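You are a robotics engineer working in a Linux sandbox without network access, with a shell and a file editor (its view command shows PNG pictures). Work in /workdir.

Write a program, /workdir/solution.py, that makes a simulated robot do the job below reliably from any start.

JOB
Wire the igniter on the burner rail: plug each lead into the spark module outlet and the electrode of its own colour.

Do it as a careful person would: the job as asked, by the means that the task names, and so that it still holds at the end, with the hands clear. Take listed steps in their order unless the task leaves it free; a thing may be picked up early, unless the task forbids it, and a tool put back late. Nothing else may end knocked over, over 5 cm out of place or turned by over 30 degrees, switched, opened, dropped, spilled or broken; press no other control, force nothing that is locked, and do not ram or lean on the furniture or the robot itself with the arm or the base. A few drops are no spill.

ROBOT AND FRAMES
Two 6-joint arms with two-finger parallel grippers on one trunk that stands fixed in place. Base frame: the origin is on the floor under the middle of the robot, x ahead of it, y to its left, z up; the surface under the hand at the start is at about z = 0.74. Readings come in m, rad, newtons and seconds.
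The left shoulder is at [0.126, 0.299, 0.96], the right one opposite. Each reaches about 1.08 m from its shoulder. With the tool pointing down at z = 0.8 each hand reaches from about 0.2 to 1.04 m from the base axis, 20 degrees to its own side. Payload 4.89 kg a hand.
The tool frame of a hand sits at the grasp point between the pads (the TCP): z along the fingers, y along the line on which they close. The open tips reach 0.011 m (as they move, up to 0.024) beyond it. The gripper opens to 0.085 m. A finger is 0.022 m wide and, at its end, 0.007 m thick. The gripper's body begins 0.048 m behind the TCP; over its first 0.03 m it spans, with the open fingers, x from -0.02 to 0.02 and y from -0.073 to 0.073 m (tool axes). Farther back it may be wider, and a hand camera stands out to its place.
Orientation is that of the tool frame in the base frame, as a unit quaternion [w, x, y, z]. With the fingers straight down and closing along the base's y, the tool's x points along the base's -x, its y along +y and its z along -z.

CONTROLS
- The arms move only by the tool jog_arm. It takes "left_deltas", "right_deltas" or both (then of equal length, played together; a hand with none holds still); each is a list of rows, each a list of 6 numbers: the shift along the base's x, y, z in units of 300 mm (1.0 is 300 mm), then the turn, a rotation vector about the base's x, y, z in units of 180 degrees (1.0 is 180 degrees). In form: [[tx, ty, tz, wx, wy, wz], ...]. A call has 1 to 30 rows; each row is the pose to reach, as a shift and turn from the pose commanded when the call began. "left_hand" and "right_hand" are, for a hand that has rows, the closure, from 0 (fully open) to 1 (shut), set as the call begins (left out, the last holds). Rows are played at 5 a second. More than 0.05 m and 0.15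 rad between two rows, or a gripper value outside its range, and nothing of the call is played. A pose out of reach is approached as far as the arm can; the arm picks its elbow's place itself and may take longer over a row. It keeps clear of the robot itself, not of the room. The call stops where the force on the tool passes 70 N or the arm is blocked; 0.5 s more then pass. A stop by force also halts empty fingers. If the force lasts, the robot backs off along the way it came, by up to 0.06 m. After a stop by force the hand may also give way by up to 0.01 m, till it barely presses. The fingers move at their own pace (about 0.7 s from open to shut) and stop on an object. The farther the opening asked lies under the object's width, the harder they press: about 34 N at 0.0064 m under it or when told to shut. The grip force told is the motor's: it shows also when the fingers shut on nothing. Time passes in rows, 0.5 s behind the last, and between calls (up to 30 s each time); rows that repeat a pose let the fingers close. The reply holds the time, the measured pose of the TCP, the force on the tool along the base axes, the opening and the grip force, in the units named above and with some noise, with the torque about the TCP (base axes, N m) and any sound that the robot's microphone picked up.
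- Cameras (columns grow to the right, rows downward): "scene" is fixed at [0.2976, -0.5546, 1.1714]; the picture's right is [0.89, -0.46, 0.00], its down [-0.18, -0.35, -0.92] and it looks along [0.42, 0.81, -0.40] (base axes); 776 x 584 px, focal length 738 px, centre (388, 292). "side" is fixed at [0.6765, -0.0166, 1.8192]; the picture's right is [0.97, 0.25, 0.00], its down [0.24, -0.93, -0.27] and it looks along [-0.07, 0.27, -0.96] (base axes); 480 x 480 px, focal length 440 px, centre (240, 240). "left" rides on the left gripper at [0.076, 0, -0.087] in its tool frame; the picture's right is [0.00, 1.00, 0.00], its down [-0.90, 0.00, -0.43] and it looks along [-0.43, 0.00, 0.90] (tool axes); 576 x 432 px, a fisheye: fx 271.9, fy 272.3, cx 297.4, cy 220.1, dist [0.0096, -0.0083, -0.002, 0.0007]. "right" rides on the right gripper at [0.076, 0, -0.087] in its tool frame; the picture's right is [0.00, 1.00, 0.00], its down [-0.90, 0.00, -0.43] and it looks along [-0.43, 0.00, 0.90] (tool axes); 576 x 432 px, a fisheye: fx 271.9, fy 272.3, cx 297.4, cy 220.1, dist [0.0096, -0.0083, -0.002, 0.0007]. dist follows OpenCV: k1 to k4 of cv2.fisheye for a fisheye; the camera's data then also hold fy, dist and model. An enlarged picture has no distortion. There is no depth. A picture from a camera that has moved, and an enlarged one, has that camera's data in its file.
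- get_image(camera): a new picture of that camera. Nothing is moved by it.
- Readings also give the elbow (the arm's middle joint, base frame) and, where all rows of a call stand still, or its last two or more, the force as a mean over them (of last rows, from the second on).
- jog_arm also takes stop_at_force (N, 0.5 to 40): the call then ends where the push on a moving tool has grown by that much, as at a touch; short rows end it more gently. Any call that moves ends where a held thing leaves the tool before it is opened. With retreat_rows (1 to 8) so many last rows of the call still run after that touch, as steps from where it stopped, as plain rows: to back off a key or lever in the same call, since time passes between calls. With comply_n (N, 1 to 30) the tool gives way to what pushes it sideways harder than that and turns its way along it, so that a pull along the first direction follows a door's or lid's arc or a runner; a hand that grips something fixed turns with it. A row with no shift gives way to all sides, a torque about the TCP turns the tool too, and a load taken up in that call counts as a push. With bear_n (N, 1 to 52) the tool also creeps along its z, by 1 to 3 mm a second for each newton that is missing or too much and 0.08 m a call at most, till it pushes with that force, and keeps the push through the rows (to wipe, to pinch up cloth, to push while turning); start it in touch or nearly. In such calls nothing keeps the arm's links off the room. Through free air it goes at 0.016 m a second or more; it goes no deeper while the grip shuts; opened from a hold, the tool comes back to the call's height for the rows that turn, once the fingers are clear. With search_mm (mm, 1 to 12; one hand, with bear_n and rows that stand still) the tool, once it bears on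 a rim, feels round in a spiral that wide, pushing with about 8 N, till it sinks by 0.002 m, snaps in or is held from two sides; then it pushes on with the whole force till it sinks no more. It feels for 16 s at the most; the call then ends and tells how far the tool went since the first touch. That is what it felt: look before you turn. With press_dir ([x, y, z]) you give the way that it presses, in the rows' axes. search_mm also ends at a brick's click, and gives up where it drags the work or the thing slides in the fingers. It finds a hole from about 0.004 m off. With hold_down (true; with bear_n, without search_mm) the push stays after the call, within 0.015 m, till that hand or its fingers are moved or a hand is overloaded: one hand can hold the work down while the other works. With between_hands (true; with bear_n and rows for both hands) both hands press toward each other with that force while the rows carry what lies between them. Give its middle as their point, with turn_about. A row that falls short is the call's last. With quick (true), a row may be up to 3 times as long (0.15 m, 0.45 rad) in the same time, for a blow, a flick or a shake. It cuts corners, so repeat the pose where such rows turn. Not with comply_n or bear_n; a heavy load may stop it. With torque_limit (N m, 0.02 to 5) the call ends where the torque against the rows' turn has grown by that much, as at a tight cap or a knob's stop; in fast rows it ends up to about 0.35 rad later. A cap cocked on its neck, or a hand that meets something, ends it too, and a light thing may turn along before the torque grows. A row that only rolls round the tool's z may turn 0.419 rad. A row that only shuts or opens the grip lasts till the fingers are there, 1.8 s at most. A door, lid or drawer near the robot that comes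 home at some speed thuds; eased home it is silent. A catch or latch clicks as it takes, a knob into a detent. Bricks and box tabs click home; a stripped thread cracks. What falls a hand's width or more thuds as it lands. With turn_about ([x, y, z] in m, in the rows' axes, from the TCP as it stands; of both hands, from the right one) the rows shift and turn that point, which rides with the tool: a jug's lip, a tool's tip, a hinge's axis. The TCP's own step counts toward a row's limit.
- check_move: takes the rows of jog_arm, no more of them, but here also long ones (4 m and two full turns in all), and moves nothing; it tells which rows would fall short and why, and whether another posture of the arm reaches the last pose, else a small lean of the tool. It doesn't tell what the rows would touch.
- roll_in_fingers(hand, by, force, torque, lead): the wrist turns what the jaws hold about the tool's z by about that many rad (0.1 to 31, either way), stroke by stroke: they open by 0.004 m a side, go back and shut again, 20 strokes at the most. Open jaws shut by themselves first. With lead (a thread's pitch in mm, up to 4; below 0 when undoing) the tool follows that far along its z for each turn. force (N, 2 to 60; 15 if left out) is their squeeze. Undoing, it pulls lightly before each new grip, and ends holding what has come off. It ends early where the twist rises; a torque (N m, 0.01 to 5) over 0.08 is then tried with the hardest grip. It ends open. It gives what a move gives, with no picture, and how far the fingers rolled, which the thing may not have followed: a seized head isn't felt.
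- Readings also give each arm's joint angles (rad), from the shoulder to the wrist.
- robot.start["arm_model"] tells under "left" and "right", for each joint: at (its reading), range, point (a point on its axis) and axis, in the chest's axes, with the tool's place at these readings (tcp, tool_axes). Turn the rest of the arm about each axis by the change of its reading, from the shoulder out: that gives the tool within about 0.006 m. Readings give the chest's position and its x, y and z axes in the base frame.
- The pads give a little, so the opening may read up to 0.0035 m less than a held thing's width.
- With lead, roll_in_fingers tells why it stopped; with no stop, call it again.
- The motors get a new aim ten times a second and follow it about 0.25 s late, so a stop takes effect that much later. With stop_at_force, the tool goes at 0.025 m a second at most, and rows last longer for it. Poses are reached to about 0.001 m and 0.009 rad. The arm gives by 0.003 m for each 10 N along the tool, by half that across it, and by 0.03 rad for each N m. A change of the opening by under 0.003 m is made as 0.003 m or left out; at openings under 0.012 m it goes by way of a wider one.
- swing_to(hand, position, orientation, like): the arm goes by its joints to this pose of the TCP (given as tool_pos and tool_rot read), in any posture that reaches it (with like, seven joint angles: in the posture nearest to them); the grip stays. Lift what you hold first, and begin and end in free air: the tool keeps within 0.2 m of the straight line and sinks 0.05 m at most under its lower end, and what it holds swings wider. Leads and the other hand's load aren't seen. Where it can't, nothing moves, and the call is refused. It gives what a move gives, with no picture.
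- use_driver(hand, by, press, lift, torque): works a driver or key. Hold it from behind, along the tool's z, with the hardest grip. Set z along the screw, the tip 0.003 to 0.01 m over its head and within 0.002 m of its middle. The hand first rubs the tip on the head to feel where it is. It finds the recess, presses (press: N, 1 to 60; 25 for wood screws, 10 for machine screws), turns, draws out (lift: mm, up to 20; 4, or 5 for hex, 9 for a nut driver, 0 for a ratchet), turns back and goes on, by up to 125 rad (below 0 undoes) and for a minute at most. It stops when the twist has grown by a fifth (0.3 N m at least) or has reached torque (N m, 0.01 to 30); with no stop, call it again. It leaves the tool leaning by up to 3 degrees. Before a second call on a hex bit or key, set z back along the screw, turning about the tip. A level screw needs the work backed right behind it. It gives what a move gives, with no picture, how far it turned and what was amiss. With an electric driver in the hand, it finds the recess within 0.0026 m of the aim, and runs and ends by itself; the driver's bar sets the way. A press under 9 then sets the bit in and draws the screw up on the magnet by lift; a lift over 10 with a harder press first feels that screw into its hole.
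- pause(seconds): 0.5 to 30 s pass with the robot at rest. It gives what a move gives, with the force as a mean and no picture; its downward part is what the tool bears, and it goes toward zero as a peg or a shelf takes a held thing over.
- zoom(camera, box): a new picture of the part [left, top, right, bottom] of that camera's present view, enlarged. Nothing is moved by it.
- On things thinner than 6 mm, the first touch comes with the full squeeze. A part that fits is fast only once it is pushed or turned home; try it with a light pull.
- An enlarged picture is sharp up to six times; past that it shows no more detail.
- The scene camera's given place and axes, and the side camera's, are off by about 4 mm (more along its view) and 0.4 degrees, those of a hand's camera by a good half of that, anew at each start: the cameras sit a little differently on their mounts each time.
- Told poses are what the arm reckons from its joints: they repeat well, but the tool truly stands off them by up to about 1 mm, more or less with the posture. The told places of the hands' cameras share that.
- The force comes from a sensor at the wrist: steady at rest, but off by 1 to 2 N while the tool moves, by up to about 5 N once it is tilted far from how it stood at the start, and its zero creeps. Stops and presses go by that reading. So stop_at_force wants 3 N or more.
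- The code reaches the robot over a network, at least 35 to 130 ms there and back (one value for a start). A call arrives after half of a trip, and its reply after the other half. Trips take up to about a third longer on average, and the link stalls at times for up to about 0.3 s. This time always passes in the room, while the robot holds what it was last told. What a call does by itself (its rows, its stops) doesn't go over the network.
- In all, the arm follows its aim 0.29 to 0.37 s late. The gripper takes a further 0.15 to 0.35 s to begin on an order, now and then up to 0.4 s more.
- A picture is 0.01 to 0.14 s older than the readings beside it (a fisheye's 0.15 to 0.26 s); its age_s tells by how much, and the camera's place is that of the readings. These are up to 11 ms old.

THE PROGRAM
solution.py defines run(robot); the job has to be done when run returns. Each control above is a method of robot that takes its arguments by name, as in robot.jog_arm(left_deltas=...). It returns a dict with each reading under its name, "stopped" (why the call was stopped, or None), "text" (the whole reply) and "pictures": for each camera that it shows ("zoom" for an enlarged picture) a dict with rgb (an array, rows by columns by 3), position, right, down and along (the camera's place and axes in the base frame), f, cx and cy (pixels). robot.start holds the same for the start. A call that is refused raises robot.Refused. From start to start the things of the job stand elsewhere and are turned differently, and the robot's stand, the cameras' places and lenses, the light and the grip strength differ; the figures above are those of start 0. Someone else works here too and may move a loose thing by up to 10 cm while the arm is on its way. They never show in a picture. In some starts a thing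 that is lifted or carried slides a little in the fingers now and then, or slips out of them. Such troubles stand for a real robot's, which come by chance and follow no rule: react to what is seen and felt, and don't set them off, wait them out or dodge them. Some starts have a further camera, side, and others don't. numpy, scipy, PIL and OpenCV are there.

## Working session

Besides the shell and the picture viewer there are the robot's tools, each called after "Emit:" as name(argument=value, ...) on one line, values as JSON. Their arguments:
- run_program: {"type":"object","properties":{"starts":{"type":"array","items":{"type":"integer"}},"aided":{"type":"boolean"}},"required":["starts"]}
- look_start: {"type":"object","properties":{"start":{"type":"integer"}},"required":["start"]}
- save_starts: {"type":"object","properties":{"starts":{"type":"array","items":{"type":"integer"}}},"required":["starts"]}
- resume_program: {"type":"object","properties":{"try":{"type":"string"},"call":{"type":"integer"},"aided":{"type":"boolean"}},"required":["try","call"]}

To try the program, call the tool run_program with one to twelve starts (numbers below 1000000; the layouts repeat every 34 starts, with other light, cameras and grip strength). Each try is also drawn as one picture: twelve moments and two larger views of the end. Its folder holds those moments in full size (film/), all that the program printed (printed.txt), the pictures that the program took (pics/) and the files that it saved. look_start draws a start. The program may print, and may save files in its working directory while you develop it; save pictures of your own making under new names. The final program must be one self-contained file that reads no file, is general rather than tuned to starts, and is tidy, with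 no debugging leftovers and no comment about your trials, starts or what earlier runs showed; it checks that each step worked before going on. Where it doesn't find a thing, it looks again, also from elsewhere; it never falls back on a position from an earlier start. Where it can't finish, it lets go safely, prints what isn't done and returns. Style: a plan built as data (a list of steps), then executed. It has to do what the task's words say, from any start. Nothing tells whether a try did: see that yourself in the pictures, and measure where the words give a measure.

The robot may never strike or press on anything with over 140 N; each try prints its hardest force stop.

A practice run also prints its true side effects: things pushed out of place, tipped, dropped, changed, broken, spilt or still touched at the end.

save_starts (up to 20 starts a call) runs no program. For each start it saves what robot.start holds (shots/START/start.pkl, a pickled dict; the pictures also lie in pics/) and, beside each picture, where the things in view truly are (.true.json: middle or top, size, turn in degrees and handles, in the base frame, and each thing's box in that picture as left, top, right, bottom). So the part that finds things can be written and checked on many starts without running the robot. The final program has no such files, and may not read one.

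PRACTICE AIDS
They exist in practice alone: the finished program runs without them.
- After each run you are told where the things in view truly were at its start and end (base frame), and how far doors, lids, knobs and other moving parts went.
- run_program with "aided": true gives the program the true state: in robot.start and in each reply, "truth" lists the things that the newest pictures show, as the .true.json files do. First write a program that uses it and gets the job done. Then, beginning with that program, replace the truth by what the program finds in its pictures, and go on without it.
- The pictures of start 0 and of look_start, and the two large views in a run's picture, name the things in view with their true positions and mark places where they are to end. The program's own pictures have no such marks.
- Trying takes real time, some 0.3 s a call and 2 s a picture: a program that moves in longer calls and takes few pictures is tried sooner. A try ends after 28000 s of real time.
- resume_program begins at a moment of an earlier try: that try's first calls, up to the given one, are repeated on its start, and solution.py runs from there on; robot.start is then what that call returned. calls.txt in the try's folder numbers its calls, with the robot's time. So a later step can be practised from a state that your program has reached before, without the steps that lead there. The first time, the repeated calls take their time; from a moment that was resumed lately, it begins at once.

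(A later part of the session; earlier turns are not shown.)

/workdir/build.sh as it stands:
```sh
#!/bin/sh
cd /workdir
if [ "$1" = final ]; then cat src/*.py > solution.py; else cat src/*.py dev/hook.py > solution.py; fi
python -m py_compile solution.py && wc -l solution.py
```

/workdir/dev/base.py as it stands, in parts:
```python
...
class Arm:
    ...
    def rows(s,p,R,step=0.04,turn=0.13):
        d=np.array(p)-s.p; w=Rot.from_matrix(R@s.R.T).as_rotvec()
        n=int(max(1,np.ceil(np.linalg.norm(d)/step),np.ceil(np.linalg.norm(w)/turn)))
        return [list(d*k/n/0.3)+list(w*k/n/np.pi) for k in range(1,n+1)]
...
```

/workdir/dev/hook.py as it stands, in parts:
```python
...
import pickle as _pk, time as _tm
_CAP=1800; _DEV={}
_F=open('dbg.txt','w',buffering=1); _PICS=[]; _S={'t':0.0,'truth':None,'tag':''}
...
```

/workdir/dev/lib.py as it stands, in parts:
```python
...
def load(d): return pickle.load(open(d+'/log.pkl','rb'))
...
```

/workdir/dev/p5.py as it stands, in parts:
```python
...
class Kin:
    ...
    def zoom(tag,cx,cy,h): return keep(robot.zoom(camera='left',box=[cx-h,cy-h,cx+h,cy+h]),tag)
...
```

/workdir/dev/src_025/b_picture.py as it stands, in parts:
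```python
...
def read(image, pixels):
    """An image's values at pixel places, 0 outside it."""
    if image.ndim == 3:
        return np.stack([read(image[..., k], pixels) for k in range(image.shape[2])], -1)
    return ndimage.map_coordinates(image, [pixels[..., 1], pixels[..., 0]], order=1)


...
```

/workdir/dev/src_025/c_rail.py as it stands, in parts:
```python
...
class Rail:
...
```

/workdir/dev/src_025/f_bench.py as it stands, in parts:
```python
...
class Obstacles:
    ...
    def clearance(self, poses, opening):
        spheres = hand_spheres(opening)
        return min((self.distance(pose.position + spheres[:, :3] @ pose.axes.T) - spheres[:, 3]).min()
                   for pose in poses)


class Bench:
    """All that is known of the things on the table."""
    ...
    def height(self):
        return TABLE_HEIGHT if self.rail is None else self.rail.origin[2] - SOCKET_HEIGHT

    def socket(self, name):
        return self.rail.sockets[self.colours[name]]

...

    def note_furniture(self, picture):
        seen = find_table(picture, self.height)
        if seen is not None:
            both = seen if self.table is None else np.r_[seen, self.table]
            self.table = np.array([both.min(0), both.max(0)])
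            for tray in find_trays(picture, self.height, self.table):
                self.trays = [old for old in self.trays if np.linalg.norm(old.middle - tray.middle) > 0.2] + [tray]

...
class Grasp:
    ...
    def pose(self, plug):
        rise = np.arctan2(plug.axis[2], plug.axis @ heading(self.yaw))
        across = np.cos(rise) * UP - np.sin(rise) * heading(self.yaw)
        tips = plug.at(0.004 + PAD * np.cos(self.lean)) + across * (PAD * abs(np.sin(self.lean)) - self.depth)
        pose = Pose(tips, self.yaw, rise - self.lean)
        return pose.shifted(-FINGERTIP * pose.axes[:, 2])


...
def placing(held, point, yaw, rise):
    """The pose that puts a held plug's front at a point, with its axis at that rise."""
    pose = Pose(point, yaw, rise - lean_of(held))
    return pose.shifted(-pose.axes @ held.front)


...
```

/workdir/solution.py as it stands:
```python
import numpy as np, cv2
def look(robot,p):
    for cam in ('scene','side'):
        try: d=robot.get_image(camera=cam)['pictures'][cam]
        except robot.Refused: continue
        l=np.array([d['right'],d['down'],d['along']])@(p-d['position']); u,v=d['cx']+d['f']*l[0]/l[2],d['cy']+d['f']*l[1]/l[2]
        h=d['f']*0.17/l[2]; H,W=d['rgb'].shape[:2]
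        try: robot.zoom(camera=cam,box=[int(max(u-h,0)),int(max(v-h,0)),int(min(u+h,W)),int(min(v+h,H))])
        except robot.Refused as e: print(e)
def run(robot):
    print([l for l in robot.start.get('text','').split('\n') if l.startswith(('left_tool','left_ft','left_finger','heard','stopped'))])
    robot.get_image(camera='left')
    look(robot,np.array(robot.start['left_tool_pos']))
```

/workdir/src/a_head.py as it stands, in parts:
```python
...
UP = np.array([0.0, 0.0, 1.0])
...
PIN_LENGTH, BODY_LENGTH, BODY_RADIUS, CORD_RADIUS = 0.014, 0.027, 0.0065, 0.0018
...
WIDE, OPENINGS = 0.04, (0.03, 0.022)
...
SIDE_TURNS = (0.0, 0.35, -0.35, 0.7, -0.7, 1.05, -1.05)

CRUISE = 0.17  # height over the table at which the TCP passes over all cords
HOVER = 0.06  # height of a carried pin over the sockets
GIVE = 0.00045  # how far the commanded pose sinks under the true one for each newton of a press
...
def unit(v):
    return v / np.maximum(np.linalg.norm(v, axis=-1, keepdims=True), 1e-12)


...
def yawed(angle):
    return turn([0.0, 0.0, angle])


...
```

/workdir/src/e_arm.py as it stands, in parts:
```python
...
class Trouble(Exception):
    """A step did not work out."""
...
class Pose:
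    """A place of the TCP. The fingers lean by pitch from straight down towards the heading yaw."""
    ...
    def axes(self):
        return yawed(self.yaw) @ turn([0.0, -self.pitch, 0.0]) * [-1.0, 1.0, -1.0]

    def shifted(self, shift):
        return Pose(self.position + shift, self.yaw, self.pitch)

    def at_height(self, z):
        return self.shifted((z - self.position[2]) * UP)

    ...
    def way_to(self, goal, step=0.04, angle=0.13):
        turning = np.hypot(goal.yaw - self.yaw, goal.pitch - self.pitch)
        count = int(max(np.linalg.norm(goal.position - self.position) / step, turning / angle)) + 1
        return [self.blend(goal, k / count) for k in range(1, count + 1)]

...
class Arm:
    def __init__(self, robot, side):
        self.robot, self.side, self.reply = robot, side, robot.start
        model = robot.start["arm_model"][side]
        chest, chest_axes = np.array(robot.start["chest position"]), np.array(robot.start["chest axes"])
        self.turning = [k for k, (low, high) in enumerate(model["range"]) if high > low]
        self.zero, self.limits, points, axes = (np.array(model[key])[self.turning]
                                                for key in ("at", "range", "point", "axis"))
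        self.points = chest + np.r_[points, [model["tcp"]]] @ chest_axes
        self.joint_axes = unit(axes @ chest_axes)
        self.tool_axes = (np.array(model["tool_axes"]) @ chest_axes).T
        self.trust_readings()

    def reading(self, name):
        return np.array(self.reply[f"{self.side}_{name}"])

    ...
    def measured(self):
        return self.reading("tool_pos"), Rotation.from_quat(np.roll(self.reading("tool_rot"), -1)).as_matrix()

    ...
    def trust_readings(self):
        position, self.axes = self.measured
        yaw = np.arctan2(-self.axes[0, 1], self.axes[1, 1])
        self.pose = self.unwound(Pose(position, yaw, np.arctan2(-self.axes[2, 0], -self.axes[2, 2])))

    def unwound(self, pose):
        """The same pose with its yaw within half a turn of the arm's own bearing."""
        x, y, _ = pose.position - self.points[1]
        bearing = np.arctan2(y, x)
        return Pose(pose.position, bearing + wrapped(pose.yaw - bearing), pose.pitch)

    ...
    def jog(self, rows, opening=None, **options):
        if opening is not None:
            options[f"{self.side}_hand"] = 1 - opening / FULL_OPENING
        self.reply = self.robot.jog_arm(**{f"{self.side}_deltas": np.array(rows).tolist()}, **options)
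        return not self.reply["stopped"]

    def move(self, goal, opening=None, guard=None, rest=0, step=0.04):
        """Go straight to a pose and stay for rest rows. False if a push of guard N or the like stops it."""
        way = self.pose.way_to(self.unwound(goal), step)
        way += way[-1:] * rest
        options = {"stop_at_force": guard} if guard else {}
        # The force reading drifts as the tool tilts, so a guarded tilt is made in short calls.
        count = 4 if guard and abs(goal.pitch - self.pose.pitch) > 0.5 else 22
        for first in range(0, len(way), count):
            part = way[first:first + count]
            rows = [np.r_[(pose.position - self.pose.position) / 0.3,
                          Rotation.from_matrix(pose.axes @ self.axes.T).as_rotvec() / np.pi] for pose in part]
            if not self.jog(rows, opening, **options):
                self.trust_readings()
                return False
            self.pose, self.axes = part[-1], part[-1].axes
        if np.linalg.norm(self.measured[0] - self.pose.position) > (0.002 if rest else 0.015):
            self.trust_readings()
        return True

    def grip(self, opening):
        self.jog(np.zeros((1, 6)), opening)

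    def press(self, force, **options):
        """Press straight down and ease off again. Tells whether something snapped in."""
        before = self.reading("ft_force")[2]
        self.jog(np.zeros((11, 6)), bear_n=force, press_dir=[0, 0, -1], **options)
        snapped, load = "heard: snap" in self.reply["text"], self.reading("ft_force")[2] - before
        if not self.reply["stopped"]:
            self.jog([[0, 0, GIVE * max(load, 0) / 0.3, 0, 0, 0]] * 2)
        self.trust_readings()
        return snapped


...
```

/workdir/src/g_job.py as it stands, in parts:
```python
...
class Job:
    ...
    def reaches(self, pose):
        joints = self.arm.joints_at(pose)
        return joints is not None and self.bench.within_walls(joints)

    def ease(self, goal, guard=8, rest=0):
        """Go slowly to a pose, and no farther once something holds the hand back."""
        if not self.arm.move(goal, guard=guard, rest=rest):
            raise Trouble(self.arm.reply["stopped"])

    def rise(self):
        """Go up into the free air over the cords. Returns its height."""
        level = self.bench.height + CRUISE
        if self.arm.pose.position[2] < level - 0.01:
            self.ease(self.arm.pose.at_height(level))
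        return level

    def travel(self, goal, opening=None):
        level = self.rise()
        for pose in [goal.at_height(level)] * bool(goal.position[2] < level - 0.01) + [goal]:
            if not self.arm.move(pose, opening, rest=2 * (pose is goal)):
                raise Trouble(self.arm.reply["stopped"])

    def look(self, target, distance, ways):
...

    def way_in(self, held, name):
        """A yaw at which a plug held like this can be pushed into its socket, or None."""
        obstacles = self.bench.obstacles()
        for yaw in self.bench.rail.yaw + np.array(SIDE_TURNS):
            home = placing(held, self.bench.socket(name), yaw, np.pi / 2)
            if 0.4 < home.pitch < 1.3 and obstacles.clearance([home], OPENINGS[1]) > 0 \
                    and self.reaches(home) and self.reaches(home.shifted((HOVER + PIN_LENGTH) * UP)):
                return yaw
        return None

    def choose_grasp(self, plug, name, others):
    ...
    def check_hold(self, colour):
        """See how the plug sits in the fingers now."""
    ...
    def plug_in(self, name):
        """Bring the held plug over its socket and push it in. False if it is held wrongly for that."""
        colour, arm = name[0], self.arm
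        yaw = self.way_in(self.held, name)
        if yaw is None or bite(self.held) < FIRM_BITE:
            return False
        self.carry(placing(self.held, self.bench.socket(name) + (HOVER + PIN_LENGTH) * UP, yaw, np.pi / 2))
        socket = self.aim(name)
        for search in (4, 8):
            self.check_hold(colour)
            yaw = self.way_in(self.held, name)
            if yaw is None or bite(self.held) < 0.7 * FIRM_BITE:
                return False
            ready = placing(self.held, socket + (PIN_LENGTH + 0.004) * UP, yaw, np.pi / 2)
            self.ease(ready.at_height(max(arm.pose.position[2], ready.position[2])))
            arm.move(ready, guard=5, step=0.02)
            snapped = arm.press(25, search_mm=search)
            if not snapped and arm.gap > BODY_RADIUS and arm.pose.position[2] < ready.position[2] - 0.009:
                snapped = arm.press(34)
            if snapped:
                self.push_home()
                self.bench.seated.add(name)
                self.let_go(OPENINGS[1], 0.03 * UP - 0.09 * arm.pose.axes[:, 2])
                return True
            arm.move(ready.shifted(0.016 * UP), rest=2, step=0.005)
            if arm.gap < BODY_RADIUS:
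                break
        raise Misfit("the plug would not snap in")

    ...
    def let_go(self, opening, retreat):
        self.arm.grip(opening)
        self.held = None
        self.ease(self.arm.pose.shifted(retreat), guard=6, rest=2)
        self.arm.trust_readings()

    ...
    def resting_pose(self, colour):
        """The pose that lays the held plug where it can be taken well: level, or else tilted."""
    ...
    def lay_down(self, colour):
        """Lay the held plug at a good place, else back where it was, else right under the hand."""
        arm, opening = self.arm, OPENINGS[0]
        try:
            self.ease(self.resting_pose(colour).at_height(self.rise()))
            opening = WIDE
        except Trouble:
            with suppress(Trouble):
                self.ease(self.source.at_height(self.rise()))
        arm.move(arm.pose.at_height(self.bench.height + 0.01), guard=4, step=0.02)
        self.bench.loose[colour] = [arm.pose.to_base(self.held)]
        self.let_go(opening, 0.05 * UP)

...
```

```bash
cd /workdir && mkdir -p dev/src_033 && cp src/*.py dev/src_033/ && cat > dev/exp_tail.py <<'EOF'

def _look(robot,p):
    d=robot.get_image(camera='scene')['pictures']['scene']
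    l=np.array([d['right'],d['down'],d['along']])@(p-d['position']); u,v=d['cx']+d['f']*l[0]/l[2],d['cy']+d['f']*l[1]/l[2]
    h=d['f']*0.2/l[2]; H,W=d['rgb'].shape[:2]
    r=robot.zoom(camera='scene',box=[int(max(u-h,0)),int(max(v-h,0)),int(min(u+h,W)),int(min(v+h,H))])
    return r['pictures']['zoom']['rgb']
_IM=[]
def _say(arm,tag,ok,pic=True):
    print(tag,ok,np.round(arm.measured[0],3),arm.reading('ft_force'),round(arm.gap,4),[l for l in arm.reply['text'].split('\n') if 'heard' in l])
    if pic:
        im=cv2.resize(_look(arm.robot,np.array([0.72,0.25,0.9])),(520,390))[:,:,::-1].copy(); cv2.putText(im,tag,(5,20),0,0.6,(255,255,255),2); _IM.append(im)
def _done():
    while len(_IM)%3: _IM.append(_IM[0]*0)
    cv2.imwrite('exp.png',np.vstack([np.hstack(_IM[i:i+3]) for i in range(0,len(_IM),3)]))
def _arm(robot):
    import pickle
    s=pickle.load(open('/workdir/dev/start323.pkl','rb')) if 'arm_model' not in robot.start else None
    if s: 
        for k in ('arm_model','chest position','chest axes'): robot.start.setdefault(k,s[k])
    return Arm(robot,'left')
EOF
ls shots | head -50; ls dev; cat > dev/exp1.py <<'EOF'
def run(robot):
    arm=Arm(robot,'left'); print(arm.pose)
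    ok=arm.move(arm.pose.at_height(1.03),guard=5); _say(arm,'rise',ok)
    if not ok:
        ok=arm.move(arm.pose.shifted(-0.03*UP),guard=5); _say(arm,'dip',ok,False)
        arm.grip(0.008); _say(arm,'shut',ok)
        ok=arm.move(arm.pose.at_height(1.03),guard=5); _say(arm,'rise2',ok)
    if not ok:
        ok=arm.move(arm.pose.shifted(-0.03*UP+[0,0.05,0]),guard=5); _say(arm,'towards',ok)
        ok=arm.move(arm.pose.at_height(1.03),guard=5); _say(arm,'rise3',ok)
    _done()
EOF
cat src/*.py dev/exp_tail.py dev/exp1.py > solution.py
```

```text
0
1
10
100
101
102
103
104
105
106
107
108
109
11
110
111
112
113
114
115
116
117
118
119
12
120
121
122
123
124
125
126
127
128
129
13
130
131
132
133
134
135
136
137
138
139
14
140
141
142
base.py
bite.pkl
brief.py
c1.py
c2.py
cam.py
exp_tail.py
hook.py
kin.py
lays.py
lib.py
m1.py
mont.py
p1.py
p2.py
p3.py
p4.py
p5.py
probe.py
r1.py
sh.py
src_010
src_011
src_018
src_025
src_033
sum.sh
t.py
t_bite.py
t_cord.py
t_det.py
t_dist.py
t_hold.py
t_hold2.py
t_insp.py
t_insp2.py
t_light.py
t_plug.py
t_prof.py
t_prof2.py
t_rail.py
t_rest.py
t_rest2.py
t_vox.py
t_way.py
t_wb.py
trim.py
v1.py
v2.py
w1.py
```

Emit:
resume_program(try="033_start323", call=271)

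```text
start 323: the program crashed; ended at 579 s after 1 calls; force stops 0; side effects: ig yellow lead is still touched; picture: runs/037_start323/film.png
truly, at the start (base frame, m): yellow igniter lead middle [0.76, 0.682, 0.746]; yellow plug middle [0.652, 0.694, 0.75], turned -84.0 degrees; yellow plug middle [0.657, 0.646, 0.75], turned -84.0 degrees; blue igniter lead middle [0.773, 0.567, 0.746]; blue plug middle [0.665, 0.579, 0.75], turned -84.0 degrees; blue plug middle [0.67, 0.531, 0.75], turned -84.0 degrees; red igniter lead middle [0.73, 0.011, 0.746]; red plug middle [0.621, 0.01, 0.75], turned -77.0 degrees; red plug middle [0.632, -0.036, 0.75], turned -77.0 degrees; green igniter lead middle [0.756, -0.102, 0.746]; green plug middle [0.647, -0.103, 0.75], turned -77.0 degrees; green plug middle [0.658, -0.149, 0.75], turned -77.0 degrees; second lead tray middle [0.711, -0.053, 0.747], turned -77.0 degrees; burner rail middle [0.742, 0.3, 0.766], turned -89.0 degrees
truly, at the end (base frame, m): yellow igniter lead middle [0.696, 0.254, 0.874]; yellow plug middle [0.748, 0.337, 0.803], turned -123.0 degrees; yellow plug middle [0.678, 0.248, 0.803], turned -97.0 degrees; blue igniter lead middle [0.753, 0.229, 0.812]; blue plug middle [0.75, 0.186, 0.803], turned -135.0 degrees; blue plug middle [0.677, 0.282, 0.803], turned -91.0 degrees; red igniter lead middle [0.74, 0.324, 0.839]; red plug middle [0.677, 0.316, 0.803], turned -89.0 degrees; red plug middle [0.748, 0.414, 0.803], turned -63.0 degrees; green igniter lead middle [0.73, 0.271, 0.863]; green plug middle [0.677, 0.35, 0.803], turned -94.0 degrees; green plug middle [0.672, 0.2, 0.785], turned -69.0 degrees; burner rail middle [0.742, 0.3, 0.766], turned -89.0 degrees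; second lead tray middle [0.711, -0.053, 0.747], turned -77.0 degrees; first lead tray middle [0.734, 0.622, 0.747], turned -84.0 degrees
Pose(position=array([0.6887, 0.2112, 0.8812]), yaw=np.float64(0.7813122705053258), pitch=np.float64(-0.7096517758631928))
Traceback (most recent call last):
  File "solution.py", line 1322, in run
    ok=arm.move(arm.pose.at_height(1.03),guard=5); _say(arm,'rise',ok)
  File "solution.py", line 632, in move
    if not self.jog(rows, opening, **options):
           ~~~~~~~~^^^^^^^^^^^^^^^^^^^^^^^^^^
  File "solution.py", line 618, in jog
    self.reply = self.robot.jog_arm(**{f"{self.side}_deltas": np.array(rows).tolist()}, **options)
                 ~~~~~~~~~~~~~~~~~~^^^^^^^^^^^^^^^^^^^^^^^^^^^^^^^^^^^^^^^^^^^^^^^^^^^^^^^^^^^^^^^
Refused: row 1 steps farther than a row can; nothing moved
```

```bash
cd /workdir && cat runs/036_start323/printed.txt | head; grep -nE "^ *(26[6-9]|27[0-4])\b" runs/033_start323/calls.txt | cut -c1-250; cat runs/037_start323/calls.txt | tail -3 | cut -c1-300
```

```text
['left_tool_pos: [0.6887, 0.2112, 0.8812]', 'left_tool_rot: [-0.287, -0.326, 0.876, -0.212]', 'left_ft_force: [0.4, 1.1, -3.2]', 'left_finger_gap: 0.0291']
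266:266 560.9 s jog_arm
267:267 565.0 s jog_arm
268:268 568.3 s jog_arm
269:269 572.8 s jog_arm
270:270 574.1 s jog_arm
271:271 577.3 s jog_arm
272:272 579.6 s jog_arm
273:273 582.3 s jog_arm
274:274 582.4 s get_image
269 572.8 s jog_arm
270 574.1 s jog_arm
271 579.1 s jog_arm
```

```bash
cd /workdir && cat >> dev/exp_tail.py <<'EOF'
def _level(arm):
    rv=Rotation.from_matrix(arm.pose.axes@arm.axes.T).as_rotvec(); n=int(np.linalg.norm(rv)/0.1)+1
    print('roll',rv)
    arm.jog([np.r_[0,0,0,rv*k/n/np.pi] for k in range(1,n+1)]); arm.trust_readings()
EOF
sed -i 's/print(arm.pose)/_level(arm); print(arm.pose); _say(arm,"start",True)/' dev/exp1.py; cat src/*.py dev/exp_tail.py dev/exp1.py > solution.py
```

```text
(no output)
```

Emit:
resume_program(try="033_start323", call=271)

```text
start 323: the program ran to its end; ended at 599 s after 19 calls; force stops 0; side effects: none; picture: runs/038_start323/film.png
truly, at the start (base frame, m): yellow igniter lead middle [0.76, 0.682, 0.746]; yellow plug middle [0.652, 0.694, 0.75], turned -84.0 degrees; yellow plug middle [0.657, 0.646, 0.75], turned -84.0 degrees; blue igniter lead middle [0.773, 0.567, 0.746]; blue plug middle [0.665, 0.579, 0.75], turned -84.0 degrees; blue plug middle [0.67, 0.531, 0.75], turned -84.0 degrees; red igniter lead middle [0.73, 0.011, 0.746]; red plug middle [0.621, 0.01, 0.75], turned -77.0 degrees; red plug middle [0.632, -0.036, 0.75], turned -77.0 degrees; green igniter lead middle [0.756, -0.102, 0.746]; green plug middle [0.647, -0.103, 0.75], turned -77.0 degrees; green plug middle [0.658, -0.149, 0.75], turned -77.0 degrees; second lead tray middle [0.711, -0.053, 0.747], turned -77.0 degrees; burner rail middle [0.742, 0.3, 0.766], turned -89.0 degrees
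truly, at the end (base frame, m): yellow igniter lead middle [0.699, 0.262, 0.88]; yellow plug middle [0.748, 0.337, 0.803], turned -122.0 degrees; yellow plug middle [0.678, 0.248, 0.803], turned -101.0 degrees; blue igniter lead middle [0.753, 0.229, 0.812]; blue plug middle [0.75, 0.186, 0.803], turned -135.0 degrees; blue plug middle [0.677, 0.282, 0.803], turned -91.0 degrees; red igniter lead middle [0.741, 0.326, 0.841]; red plug middle [0.677, 0.316, 0.803], turned -89.0 degrees; red plug middle [0.748, 0.414, 0.803], turned -63.0 degrees; green igniter lead middle [0.723, 0.282, 0.861]; green plug middle [0.677, 0.35, 0.803], turned -94.0 degrees; green plug middle [0.666, 0.209, 0.782], turned -81.0 degrees; burner rail middle [0.742, 0.3, 0.766], turned -89.0 degrees; second lead tray middle [0.711, -0.053, 0.747], turned -77.0 degrees
roll [ 1.31475133e-01  1.30405112e-01 -1.83191145e-17]
Pose(position=array([0.6889, 0.2108, 0.8819]), yaw=np.float64(0.7841855631183728), pitch=np.float64(-0.7043876149376165))
start True [0.689 0.211 0.882] [-0.2  0.9 -2.7] 0.0291 []
rise False [0.689 0.212 0.894] [ 0.4  2.1 -3.7] 0.0285 []
dip True [0.689 0.21  0.864] [-1.  -0.3 -0.3] 0.0295 []
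shut True [0.689 0.21  0.864] [-1.  -0.2 -0.3] 0.0087 []
rise2 False [0.688 0.211 0.91 ] [-1.5  1.  -3.1] 0.0081 []
towards True [0.688 0.26  0.88 ] [-1.  -0.8 -0.3] 0.0087 []
rise3 True [0.688 0.26  1.031] [-1.3 -0.9 -1. ] 0.0087 []
```

View /workdir/runs/038_start323/exp.png

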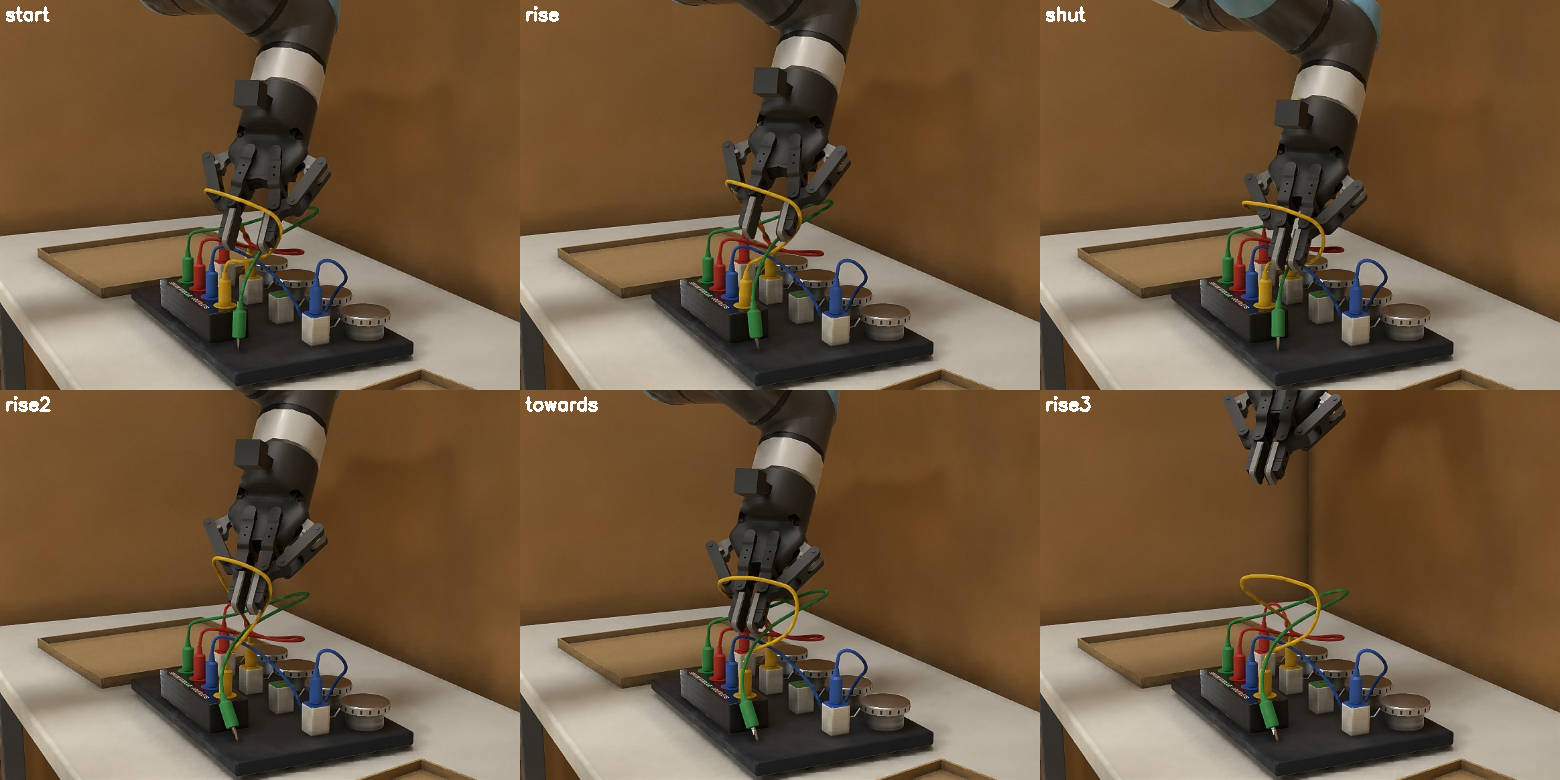

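```bash
cd /workdir && python - <<'EOF'
import re
def sub(path, old, new):
    s=open(path).read(); assert s.count(old)==1,(path,old,s.count(old)); open(path,'w').write(s.replace(old,new))

sub('src/a_head.py','''CRUISE = 0.17  # height over the table at which the TCP passes over all cords
''','''CRUISE = 0.17  # height over the table at which the TCP passes over lying cords
LOOP_HEIGHT = 0.1  # how much higher a plugged-in cord may stand
''')

sub('src/e_arm.py','''    def move(self, goal, opening=None, guard=None, rest=0, step=0.04):
        """Go straight to a pose and stay for rest rows. False if a push of guard N or the like stops it."""
        way = self.pose.way_to(self.unwound(goal), step)
        way += way[-1:] * rest
        options = {"stop_at_force": guard} if guard else {}
        # The force reading drifts as the tool tilts, so a guarded tilt is made in short calls.
        count = 4 if guard and abs(goal.pitch - self.pose.pitch) > 0.5 else 22
''','''    def move(self, goal, opening=None, guard=None, rest=0, step=0.04):
        """Go straight to a pose and stay for rest rows. False if a push of guard N or the like stops it."""
        return self.follow(self.pose.way_to(self.unwound(goal), step), opening, guard, rest)

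    def follow(self, way, opening=None, guard=None, rest=0):
        self.straighten()
        way = way + way[-1:] * rest
        options = {"stop_at_force": guard} if guard else {}
        # The force reading drifts as the tool tilts, so a guarded tilt is made in short calls.
        count = 4 if guard and abs(way[-1].pitch - self.pose.pitch) > 0.5 else 22
''')
sub('src/e_arm.py','''    def grip(self, opening):
''','''    def straighten(self):
        """Take out a sideways lean, which a stop may have left and a Pose cannot tell."""
        lean = Rotation.from_matrix(self.pose.axes @ self.axes.T).as_rotvec()
        if (angle := np.linalg.norm(lean)) > 0.018:
            self.jog(np.linspace(0, np.r_[0, 0, 0, lean / np.pi], int(angle / 0.13) + 2)[1:])
            self.axes = self.pose.axes

    def grip(self, opening):
''')

sub('src/f_bench.py','''    def note_furniture(self, picture):
''','''    def over_cords(self, pose):
        """A pose, lifted where need be into the free air, which is higher over a rail with plugs in it."""
        level = self.height + CRUISE
        if self.seated:
            level += np.interp(np.linalg.norm((pose.position - self.rail.origin)[:2]), (0.15, 0.3), (LOOP_HEIGHT, 0))
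        return pose.at_height(max(level, pose.position[2]))

    def note_furniture(self, picture):
''')

sub('src/g_job.py','''        """Go up into the free air over the cords. Returns its height."""
        level = self.bench.height + CRUISE
        if self.arm.pose.position[2] < level - 0.01:
            self.ease(self.arm.pose.at_height(level))
        return level

    def travel(self, goal, opening=None):
        level = self.rise()
        for pose in [goal.at_height(level)] * bool(goal.position[2] < level - 0.01) + [goal]:
            if not self.arm.move(pose, opening, rest=2 * (pose is goal)):
                raise Trouble(self.arm.reply["stopped"])
''','''        """Go up into the free air. Where a cord hangs on the hand, give it slack and draw the fingers out."""
        arm, bench = self.arm, self.bench
        for swerve in (0.0, 1.2, -1.2, 0.0):
            top = bench.over_cords(arm.pose)
            if top.position[2] < arm.pose.position[2] + 0.01 or arm.move(top, guard=6):
                return
            inward = sum((bench.socket(name) - top.position for name in bench.seated), np.zeros(3)) * [1, 1, 0]
            arm.move(arm.pose.shifted(0.05 * yawed(swerve) @ unit(inward) - 0.03 * UP), guard=6)
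            arm.move(arm.pose.shifted(-0.05 * arm.pose.axes[:, 2]), guard=6)
        raise Trouble("a cord holds the hand back")

    def way_over(self, goal):
        """Rise, and return the way through the free air that ends at a pose or over it."""
        self.rise()
        end = self.bench.over_cords(self.arm.unwound(goal))
        return [self.bench.over_cords(pose) for pose in self.arm.pose.way_to(end, 0.035)]

    def travel(self, goal, opening=None):
        way = self.way_over(goal)
        if not self.arm.follow(way + way[-1].way_to(self.arm.unwound(goal)), opening, rest=2):
            raise Trouble(self.arm.reply["stopped"])
''')
sub('src/g_job.py','''    def way_in(self, held, name):
        """A yaw at which a plug held like this can be pushed into its socket, or None."""
        obstacles = self.bench.obstacles()
        for yaw in self.bench.rail.yaw + np.array(SIDE_TURNS):
            home = placing(held, self.bench.socket(name), yaw, np.pi / 2)
            if 0.4 < home.pitch < 1.3 and obstacles.clearance([home], OPENINGS[1]) > 0 \\
                    and self.reaches(home) and self.reaches(home.shifted((HOVER + PIN_LENGTH) * UP)):
                return yaw
        return None
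''','''    def goes_in(self, held, name, yaw, room=0.0):
        """Whether a plug held like this can be pushed into its socket at that yaw."""
        home = placing(held, self.bench.socket(name), yaw, np.pi / 2)
        return 0.4 < home.pitch < 1.3 and self.bench.obstacles().clearance([home], OPENINGS[1]) > room \\
            and self.reaches(home) and self.reaches(home.shifted((HOVER + PIN_LENGTH) * UP))

    def way_in(self, held, name):
        """The straightest yaw at which a plug held like this goes in, or None."""
        return next((yaw for yaw in self.bench.rail.yaw + np.array(SIDE_TURNS) if self.goes_in(held, name, yaw)), None)
''')
sub('src/g_job.py','''            self.check_hold(colour)
            yaw = self.way_in(self.held, name)
''','''            self.check_hold(colour)
            if not self.goes_in(self.held, name, yaw, room=-0.002):
                yaw = self.way_in(self.held, name)
''')
sub('src/g_job.py','''        arm, opening = self.arm, OPENINGS[0]
        try:
            self.ease(self.resting_pose(colour).at_height(self.rise()))
            opening = WIDE
        except Trouble:
            with suppress(Trouble):
                self.ease(self.source.at_height(self.rise()))
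        arm.move(''','''        arm, arrived = self.arm, False
        with suppress(Trouble):
            arrived = arm.follow(self.way_over(self.resting_pose(colour)), guard=8)
        if not arrived:
            with suppress(Trouble):
                arm.follow(self.way_over(self.source), guard=8)
        arm.move(''')
sub('src/g_job.py','''        self.let_go(opening, 0.05 * UP)''','''        self.let_go(WIDE if arrived else OPENINGS[0], 0.05 * UP)''')
EOF
./build.sh final; awk 'length>120' solution.py; python dev/lays.py 033 | cut -c1-220; python dev/lays.py 026 | cut -c1-220; python dev/lays.py 019 | cut -c1-220; cat src/c_rail.py | sed -n 1,40p
```

```text
1326 solution.py
033 323 347.9 re (-0.09 -0.26) y70 (lean=-30 d=070 o=22)   => (-0.08 +0.26) y-86 (yaw=-78 lean=45 d=070 o=30) 
033 323 544.4 ge (-0.05 -0.21) y82 (lean=40 d=070 o=30)  bite 6.0 => (-0.06 +0.27) y-90 TAUT TAUT (yaw=7 lean=45 d=070 o=30) 
033 323 606.8 ge (-0.08 -0.11) y6 (lean=45 d=070 o=30)   => (-0.08 +0.27) y-86 (yaw=-78 lean=45 d=070 o=30) 
033 323 825.3 yo (-0.04 -0.17) y100 (lean=30 d=070 o=22)   => (+0.15 -0.06) y156 (yaw=128 lean=30 d=070 o=30) 
033 323 978.5 re (-0.01 +0.07) y-24 (lean=45 d=070 o=30)   => (-0.12 +0.12) y-68 TAUT (yaw=-97 lean=25 d=070 o=30) 
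033 323 1088.9 re (-0.06 -0.02) y-104 (lean=25 d=070 o=30)   => (-0.00 -0.26) y103 None 
033 323 1145.0 re (-0.02 -0.05) y-38 None   => noroom None 
033 323 1190.6 re (-0.02 -0.07) y-24 None   => (+0.12 +0.01) y-163 (yaw=-81 lean=45 d=070 o=30) 
033 323 1250.3 re (+0.14 +0.04) y-81 (lean=45 d=070 o=30)   => (+0.15 +0.04) y-158 (yaw=-131 lean=45 d=070 o=30) 
033 323 1381.8 re (+0.17 +0.04) y-131 (lean=45 d=070 o=30)  bite 6.3 => (+0.10 +0.16) y-57 (yaw=-59 lean=30 d=070 o=30) 
033 323 1496.9 re (+0.10 +0.17) y-59 (lean=30 d=070 o=30)  bite 5.5 => (+0.06 +0.27) y-57 (yaw=-14 lean=45 d=070 o=30) 
033 323 1589.1 be (+0.03 -0.14) y-11 (lean=45 d=070 o=30)   => noroom (yaw=65 lean=45 d=050 o=30) 
033 323 1631.7 be (+0.07 -0.07) y65 (lean=30 d=035 o=30)   => noroom (yaw=63 lean=35 d=050 o=22) 
033 323 1666.3 be (+0.07 -0.07) y63 (lean=45 d=035 o=30)   => noroom (yaw=56 lean=25 d=050 o=22) 
033 323 1743.7 be (+0.07 -0.07) y56 (lean=25 d=050 o=22)  bite 3.3 => noroom (yaw=51 lean=40 d=050 o=22) 
# ---------------------------------------------------------------- finding the rail, table and trays

@dataclass
class Rail:
    origin: np.ndarray
    yaw: float

    def to_base(self, points):
        return self.origin + np.asarray(points) @ yawed(self.yaw).T

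    @property
    def sockets(self):
        return self.to_base(SOCKETS)


def find_rail(picture, z):
    """How many sockets' coloured patches fit the rail's pattern, and the rail's rough pose."""
    step = 0.0015
    points = ground(z, step)
    pixels = picture.project(points)
    patches = []
    for colour in COLOURS:
        mask = ndimage.binary_fill_holes(read(picture.strength(colour), pixels) > 0.22)
        mask = cv2.morphologyEx(mask.astype(np.uint8), cv2.MORPH_OPEN, np.ones((5, 5), np.uint8))
        _, _, stats, middles = cv2.connectedComponentsWithStats(mask)
        for (_, _, width, height, area), (column, row) in zip(stats[1:], middles[1:]):
            if area * step ** 2 > 1.2e-4 and max(width, height) * step < 0.045:
                patches.append(complex(*points[0, 0, :2]) + step * complex(row, column))
    patches, layout = np.array(patches), SOCKETS[:, 0] + 1j * SOCKETS[:, 1]
    best, rail = 0.0, None
    for first, second in permutations(patches, 2):
        for a, b in permutations(layout, 2):
            if a.imag < b.imag and abs(abs(second - first) - abs(b - a)) < 0.008:
                spin = np.exp(1j * np.angle((second - first) / (b - a)))
                misses = np.abs((first + spin * (layout - a))[:, None] - patches).min(1)
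                votes = np.clip(1.2 - misses / 0.01, 0, 1).sum()
                if votes > best:
                    origin = (first + second - spin * (a + b)) / 2
                    best, rail = votes, Rail(np.array([origin.real, origin.imag, z]), float(np.angle(spin)))
    return best, railTraceback (most recent call last):
  File "/workdir/dev/lays.py", line 3, in <module>
    L=open(d+'/dbg.txt').read().split('\n'); name=g=pl=''; hb=None
      ~~~~^^^^^^^^^^^^^^
FileNotFoundError: [Errno 2] No such file or directory: 'runs/026_start318/dbg.txt'
Traceback (most recent call last):
  File "/workdir/dev/lays.py", line 3, in <module>
    L=open(d+'/dbg.txt').read().split('\n'); name=g=pl=''; hb=None
      ~~~~^^^^^^^^^^^^^^
FileNotFoundError: [Errno 2] No such file or directory: 'runs/019_start306/dbg.txt'
```

```bash
cd /workdir && grep -E "mount|END" runs/033_start323/dbg.txt | cut -c1-700; cat > dev/exp2.py <<'EOF'
def _job(robot):
    job=Job.__new__(Job); job.robot=robot; job.arm=Arm(robot,'left'); job.bench=Bench(); b=job.bench
    b.rail=Rail(np.array([0.742,0.300,0.7925]),np.radians(1.0))
    b.colours={('yellow','outlet'):0,('blue','outlet'):1,('red','outlet'):2,('green','outlet'):3,('blue','electrode'):4,('green','electrode'):5,('yellow','electrode'):6,('red','electrode'):7}
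    b.seated=set(b.colours)-{('green','electrode')}
    f=job.arm.follow
    def g(way,*a,**k):
        ok=f(way,*a,**k); _say(job.arm,'%d %s'%(len(_IM),np.round(way[-1].position,2)),ok,len(_IM)<11); return ok
    job.arm.follow=g
    return job
def run(robot):
    job=_job(robot); print(job.arm.pose); _say(job.arm,'start',True)
    try:
        if job.arm.gap<0.02:
            ok=job.arm.follow(job.way_over(Pose(np.array([0.6783,0.573,0.77]),np.radians(-90),np.radians(-39))),guard=8)
            job.arm.move(job.arm.pose.at_height(0.75),guard=4,step=0.02)
        else: job.travel(Pose(np.array([0.73,0.19,1.045]),0,-0.1))
    except Trouble as e: print('TROUBLE',e)
    _done()
EOF
cat src/*.py dev/exp_tail.py dev/exp2.py > solution.py
```

```text
  22.4    mount [7, 8, 8, 8] [Rail([0.7423, 0.3012, 0.7926] 0.7), [-0.002, -0.0003, -0.0005, -0.0007, -0.0017, -0.0001], arr(med 0.0002 max 0.0004)] [([0.742, 0.3, 0.766], -89.0)]
1800.4 END table [[0.376, -0.32], [1.024, 0.888]] trays [([0.741, 0.6218, 0.7401], 7), ([0.7127, -0.0535, 0.7401], 13)] order ['blue', 'yellow', 'red', 'green'] sockets {('red', 'outlet'): [0.6908, 0.2601, 0.7926], ('green', 'outlet'): [0.6838, 0.2933, 0.7926], ('blue', 'outlet'): [0.6979, 0.2268, 0.7926], ('yellow', 'outlet'): [0.7049, 0.1935, 0.7926], ('red', 'electrode'): [0.7412, 0.3699, 0.7926], ('green', 'electrode'): [0.7726, 0.2211, 0.7926], ('blue', 'electrode'): [0.7883, 0.1468, 0.7926], ('yellow', 'electrode'): [0.7569, 0.2955, 0.7926]}
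```

Emit:
resume_program(try="033_start323", call=271)

```text
start 323: the program ran to its end; ended at 597 s after 18 calls; force stops 0; side effects: none; picture: runs/039_start323/film.png
truly, at the start (base frame, m): yellow igniter lead middle [0.76, 0.682, 0.746]; yellow plug middle [0.652, 0.694, 0.75], turned -84.0 degrees; yellow plug middle [0.657, 0.646, 0.75], turned -84.0 degrees; blue igniter lead middle [0.773, 0.567, 0.746]; blue plug middle [0.665, 0.579, 0.75], turned -84.0 degrees; blue plug middle [0.67, 0.531, 0.75], turned -84.0 degrees; red igniter lead middle [0.73, 0.011, 0.746]; red plug middle [0.621, 0.01, 0.75], turned -77.0 degrees; red plug middle [0.632, -0.036, 0.75], turned -77.0 degrees; green igniter lead middle [0.756, -0.102, 0.746]; green plug middle [0.647, -0.103, 0.75], turned -77.0 degrees; green plug middle [0.658, -0.149, 0.75], turned -77.0 degrees; second lead tray middle [0.711, -0.053, 0.747], turned -77.0 degrees; burner rail middle [0.742, 0.3, 0.766], turned -89.0 degrees
truly, at the end (base frame, m): yellow igniter lead middle [0.716, 0.262, 0.869]; yellow plug middle [0.748, 0.338, 0.803], turned -122.0 degrees; yellow plug middle [0.678, 0.248, 0.803], turned -98.0 degrees; blue igniter lead middle [0.753, 0.229, 0.812]; blue plug middle [0.75, 0.186, 0.803], turned -135.0 degrees; blue plug middle [0.677, 0.282, 0.803], turned -91.0 degrees; red igniter lead middle [0.741, 0.326, 0.84]; red plug middle [0.677, 0.316, 0.803], turned -89.0 degrees; red plug middle [0.748, 0.414, 0.803], turned -63.0 degrees; green igniter lead middle [0.748, 0.287, 0.854]; green plug middle [0.677, 0.35, 0.803], turned -94.0 degrees; green plug middle [0.687, 0.216, 0.783], turned -70.0 degrees; burner rail middle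 [0.742, 0.3, 0.766], turned -89.0 degrees; second lead tray middle [0.711, -0.053, 0.747], turned -77.0 degrees
Pose(position=array([0.6887, 0.2112, 0.8812]), yaw=np.float64(0.7813122705053258), pitch=np.float64(-0.7096517758631928))
start True [0.689 0.211 0.881] [ 0.4  1.1 -3.2] 0.0291 []
1 [0.69 0.21 1.01] False [0.689 0.212 0.895] [ 1.3  2.7 -3.9] 0.0279 []
2 [0.7  0.26 0.86] True [0.699 0.26  0.866] [-1.4 -1.5 -0.3] 0.0301 []
3 [0.72 0.28 0.9 ] True [0.722 0.282 0.903] [-1.9 -1.2 -1.1] 0.0295 []
4 [0.72 0.28 1.01] True [0.722 0.283 1.01 ] [-1.7 -0.8 -0.8] 0.0301 []
5 [0.73 0.19 1.04] True [0.73  0.189 1.045] [-0.7  0.3 -0.2] 0.0295 []
```

Emit:
resume_program(try="033_start323", call=261)

```text
start 323: the program ran to its end; ended at 578 s after 16 calls; force stops 0; side effects: ig tray a is still touched; ig green lead b is still touched; picture: runs/040_start323/film.png
truly, at the start (base frame, m): yellow igniter lead middle [0.76, 0.682, 0.746]; yellow plug middle [0.652, 0.694, 0.75], turned -84.0 degrees; yellow plug middle [0.657, 0.646, 0.75], turned -84.0 degrees; blue igniter lead middle [0.773, 0.567, 0.746]; blue plug middle [0.665, 0.579, 0.75], turned -84.0 degrees; blue plug middle [0.67, 0.531, 0.75], turned -84.0 degrees; red igniter lead middle [0.73, 0.011, 0.746]; red plug middle [0.621, 0.01, 0.75], turned -77.0 degrees; red plug middle [0.632, -0.036, 0.75], turned -77.0 degrees; green igniter lead middle [0.756, -0.102, 0.746]; green plug middle [0.647, -0.103, 0.75], turned -77.0 degrees; green plug middle [0.658, -0.149, 0.75], turned -77.0 degrees; second lead tray middle [0.711, -0.053, 0.747], turned -77.0 degrees; burner rail middle [0.742, 0.3, 0.766], turned -89.0 degrees
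truly, at the end (base frame, m): yellow igniter lead middle [0.727, 0.309, 0.898]; yellow plug middle [0.749, 0.338, 0.803], turned -127.0 degrees; yellow plug middle [0.677, 0.248, 0.803], turned -94.0 degrees; blue igniter lead middle [0.753, 0.229, 0.812]; blue plug middle [0.75, 0.186, 0.803], turned -135.0 degrees; blue plug middle [0.677, 0.282, 0.803], turned -91.0 degrees; red igniter lead middle [0.736, 0.326, 0.867]; red plug middle [0.677, 0.316, 0.803], turned -89.0 degrees; red plug middle [0.748, 0.414, 0.803], turned -63.0 degrees; green igniter lead middle [0.705, 0.444, 0.785]; green plug middle [0.676, 0.35, 0.803], turned -94.0 degrees; green plug middle [0.679, 0.591, 0.751], turned -180.0 degrees; first lead tray middle [0.734, 0.622, 0.747], turned -84.0 degrees; burner rail middle [0.742, 0.3, 0.766], turned -89.0 degrees
Pose(position=array([0.7409, 0.2473, 0.9102]), yaw=np.float64(1.0655005502977608), pitch=np.float64(0.8751228668125065))
start True [0.741 0.247 0.91 ] [0.4 1.3 1.5] 0.0133 []
1 [0.74 0.25 1.01] True [0.741 0.247 1.01 ] [0.4 1.  0.7] 0.0127 []
2 [0.68 0.57 0.92] True [0.678 0.573 0.923] [0.2 1.3 1.3] 0.0127 []
3 [0.68 0.57 0.75] False [0.679 0.573 0.77 ] [0.5 1.2 2.7] 0.0127 []
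```

View /workdir/runs/040_start323/exp.png

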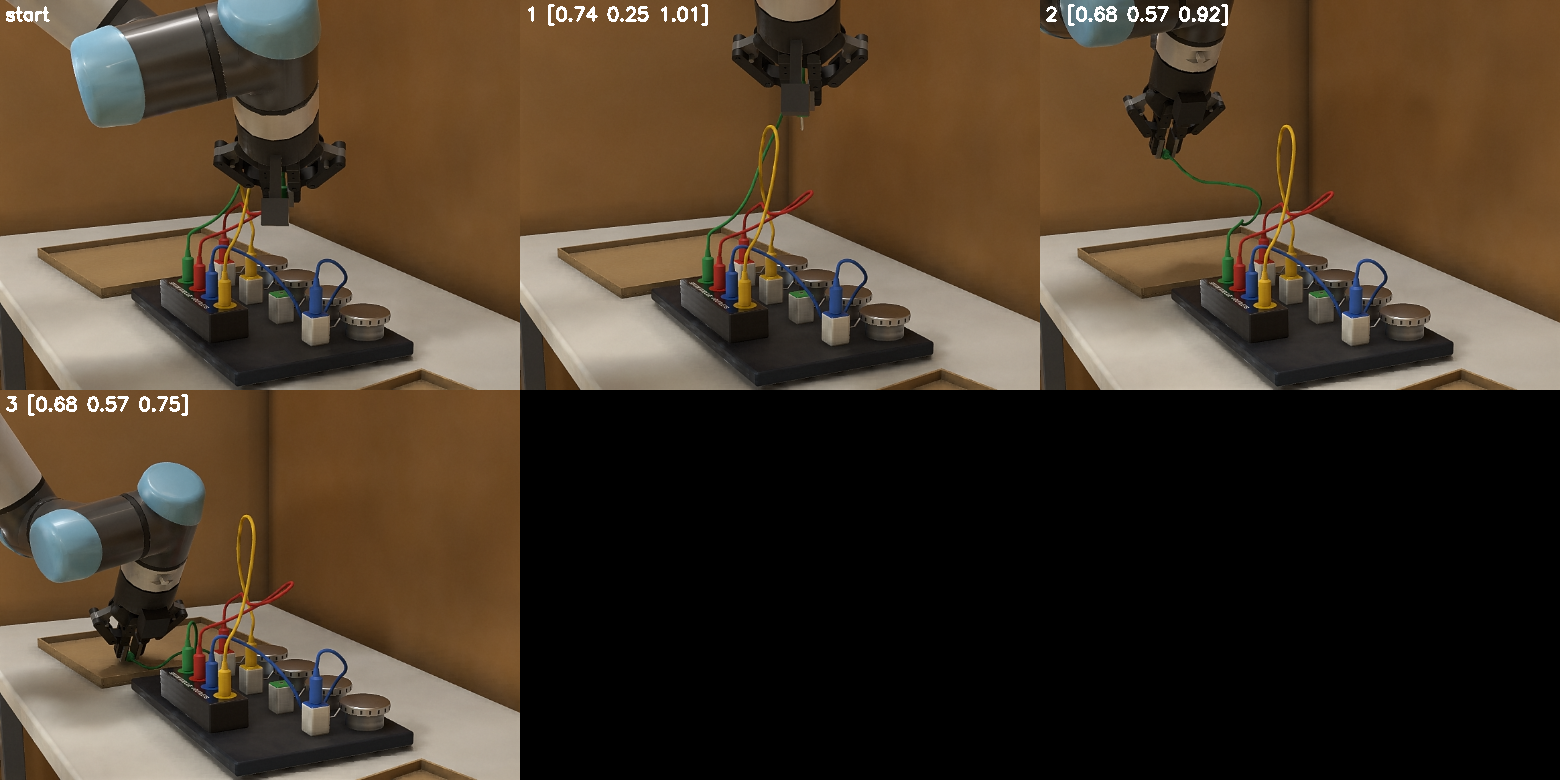

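```bash
cd /workdir && sed -i "s/^_CAP=1800; _DEV={}/_CAP=2000; _DEV={'drop':0.15}/" dev/hook.py && ./build.sh
```

```text
1439 solution.py
```

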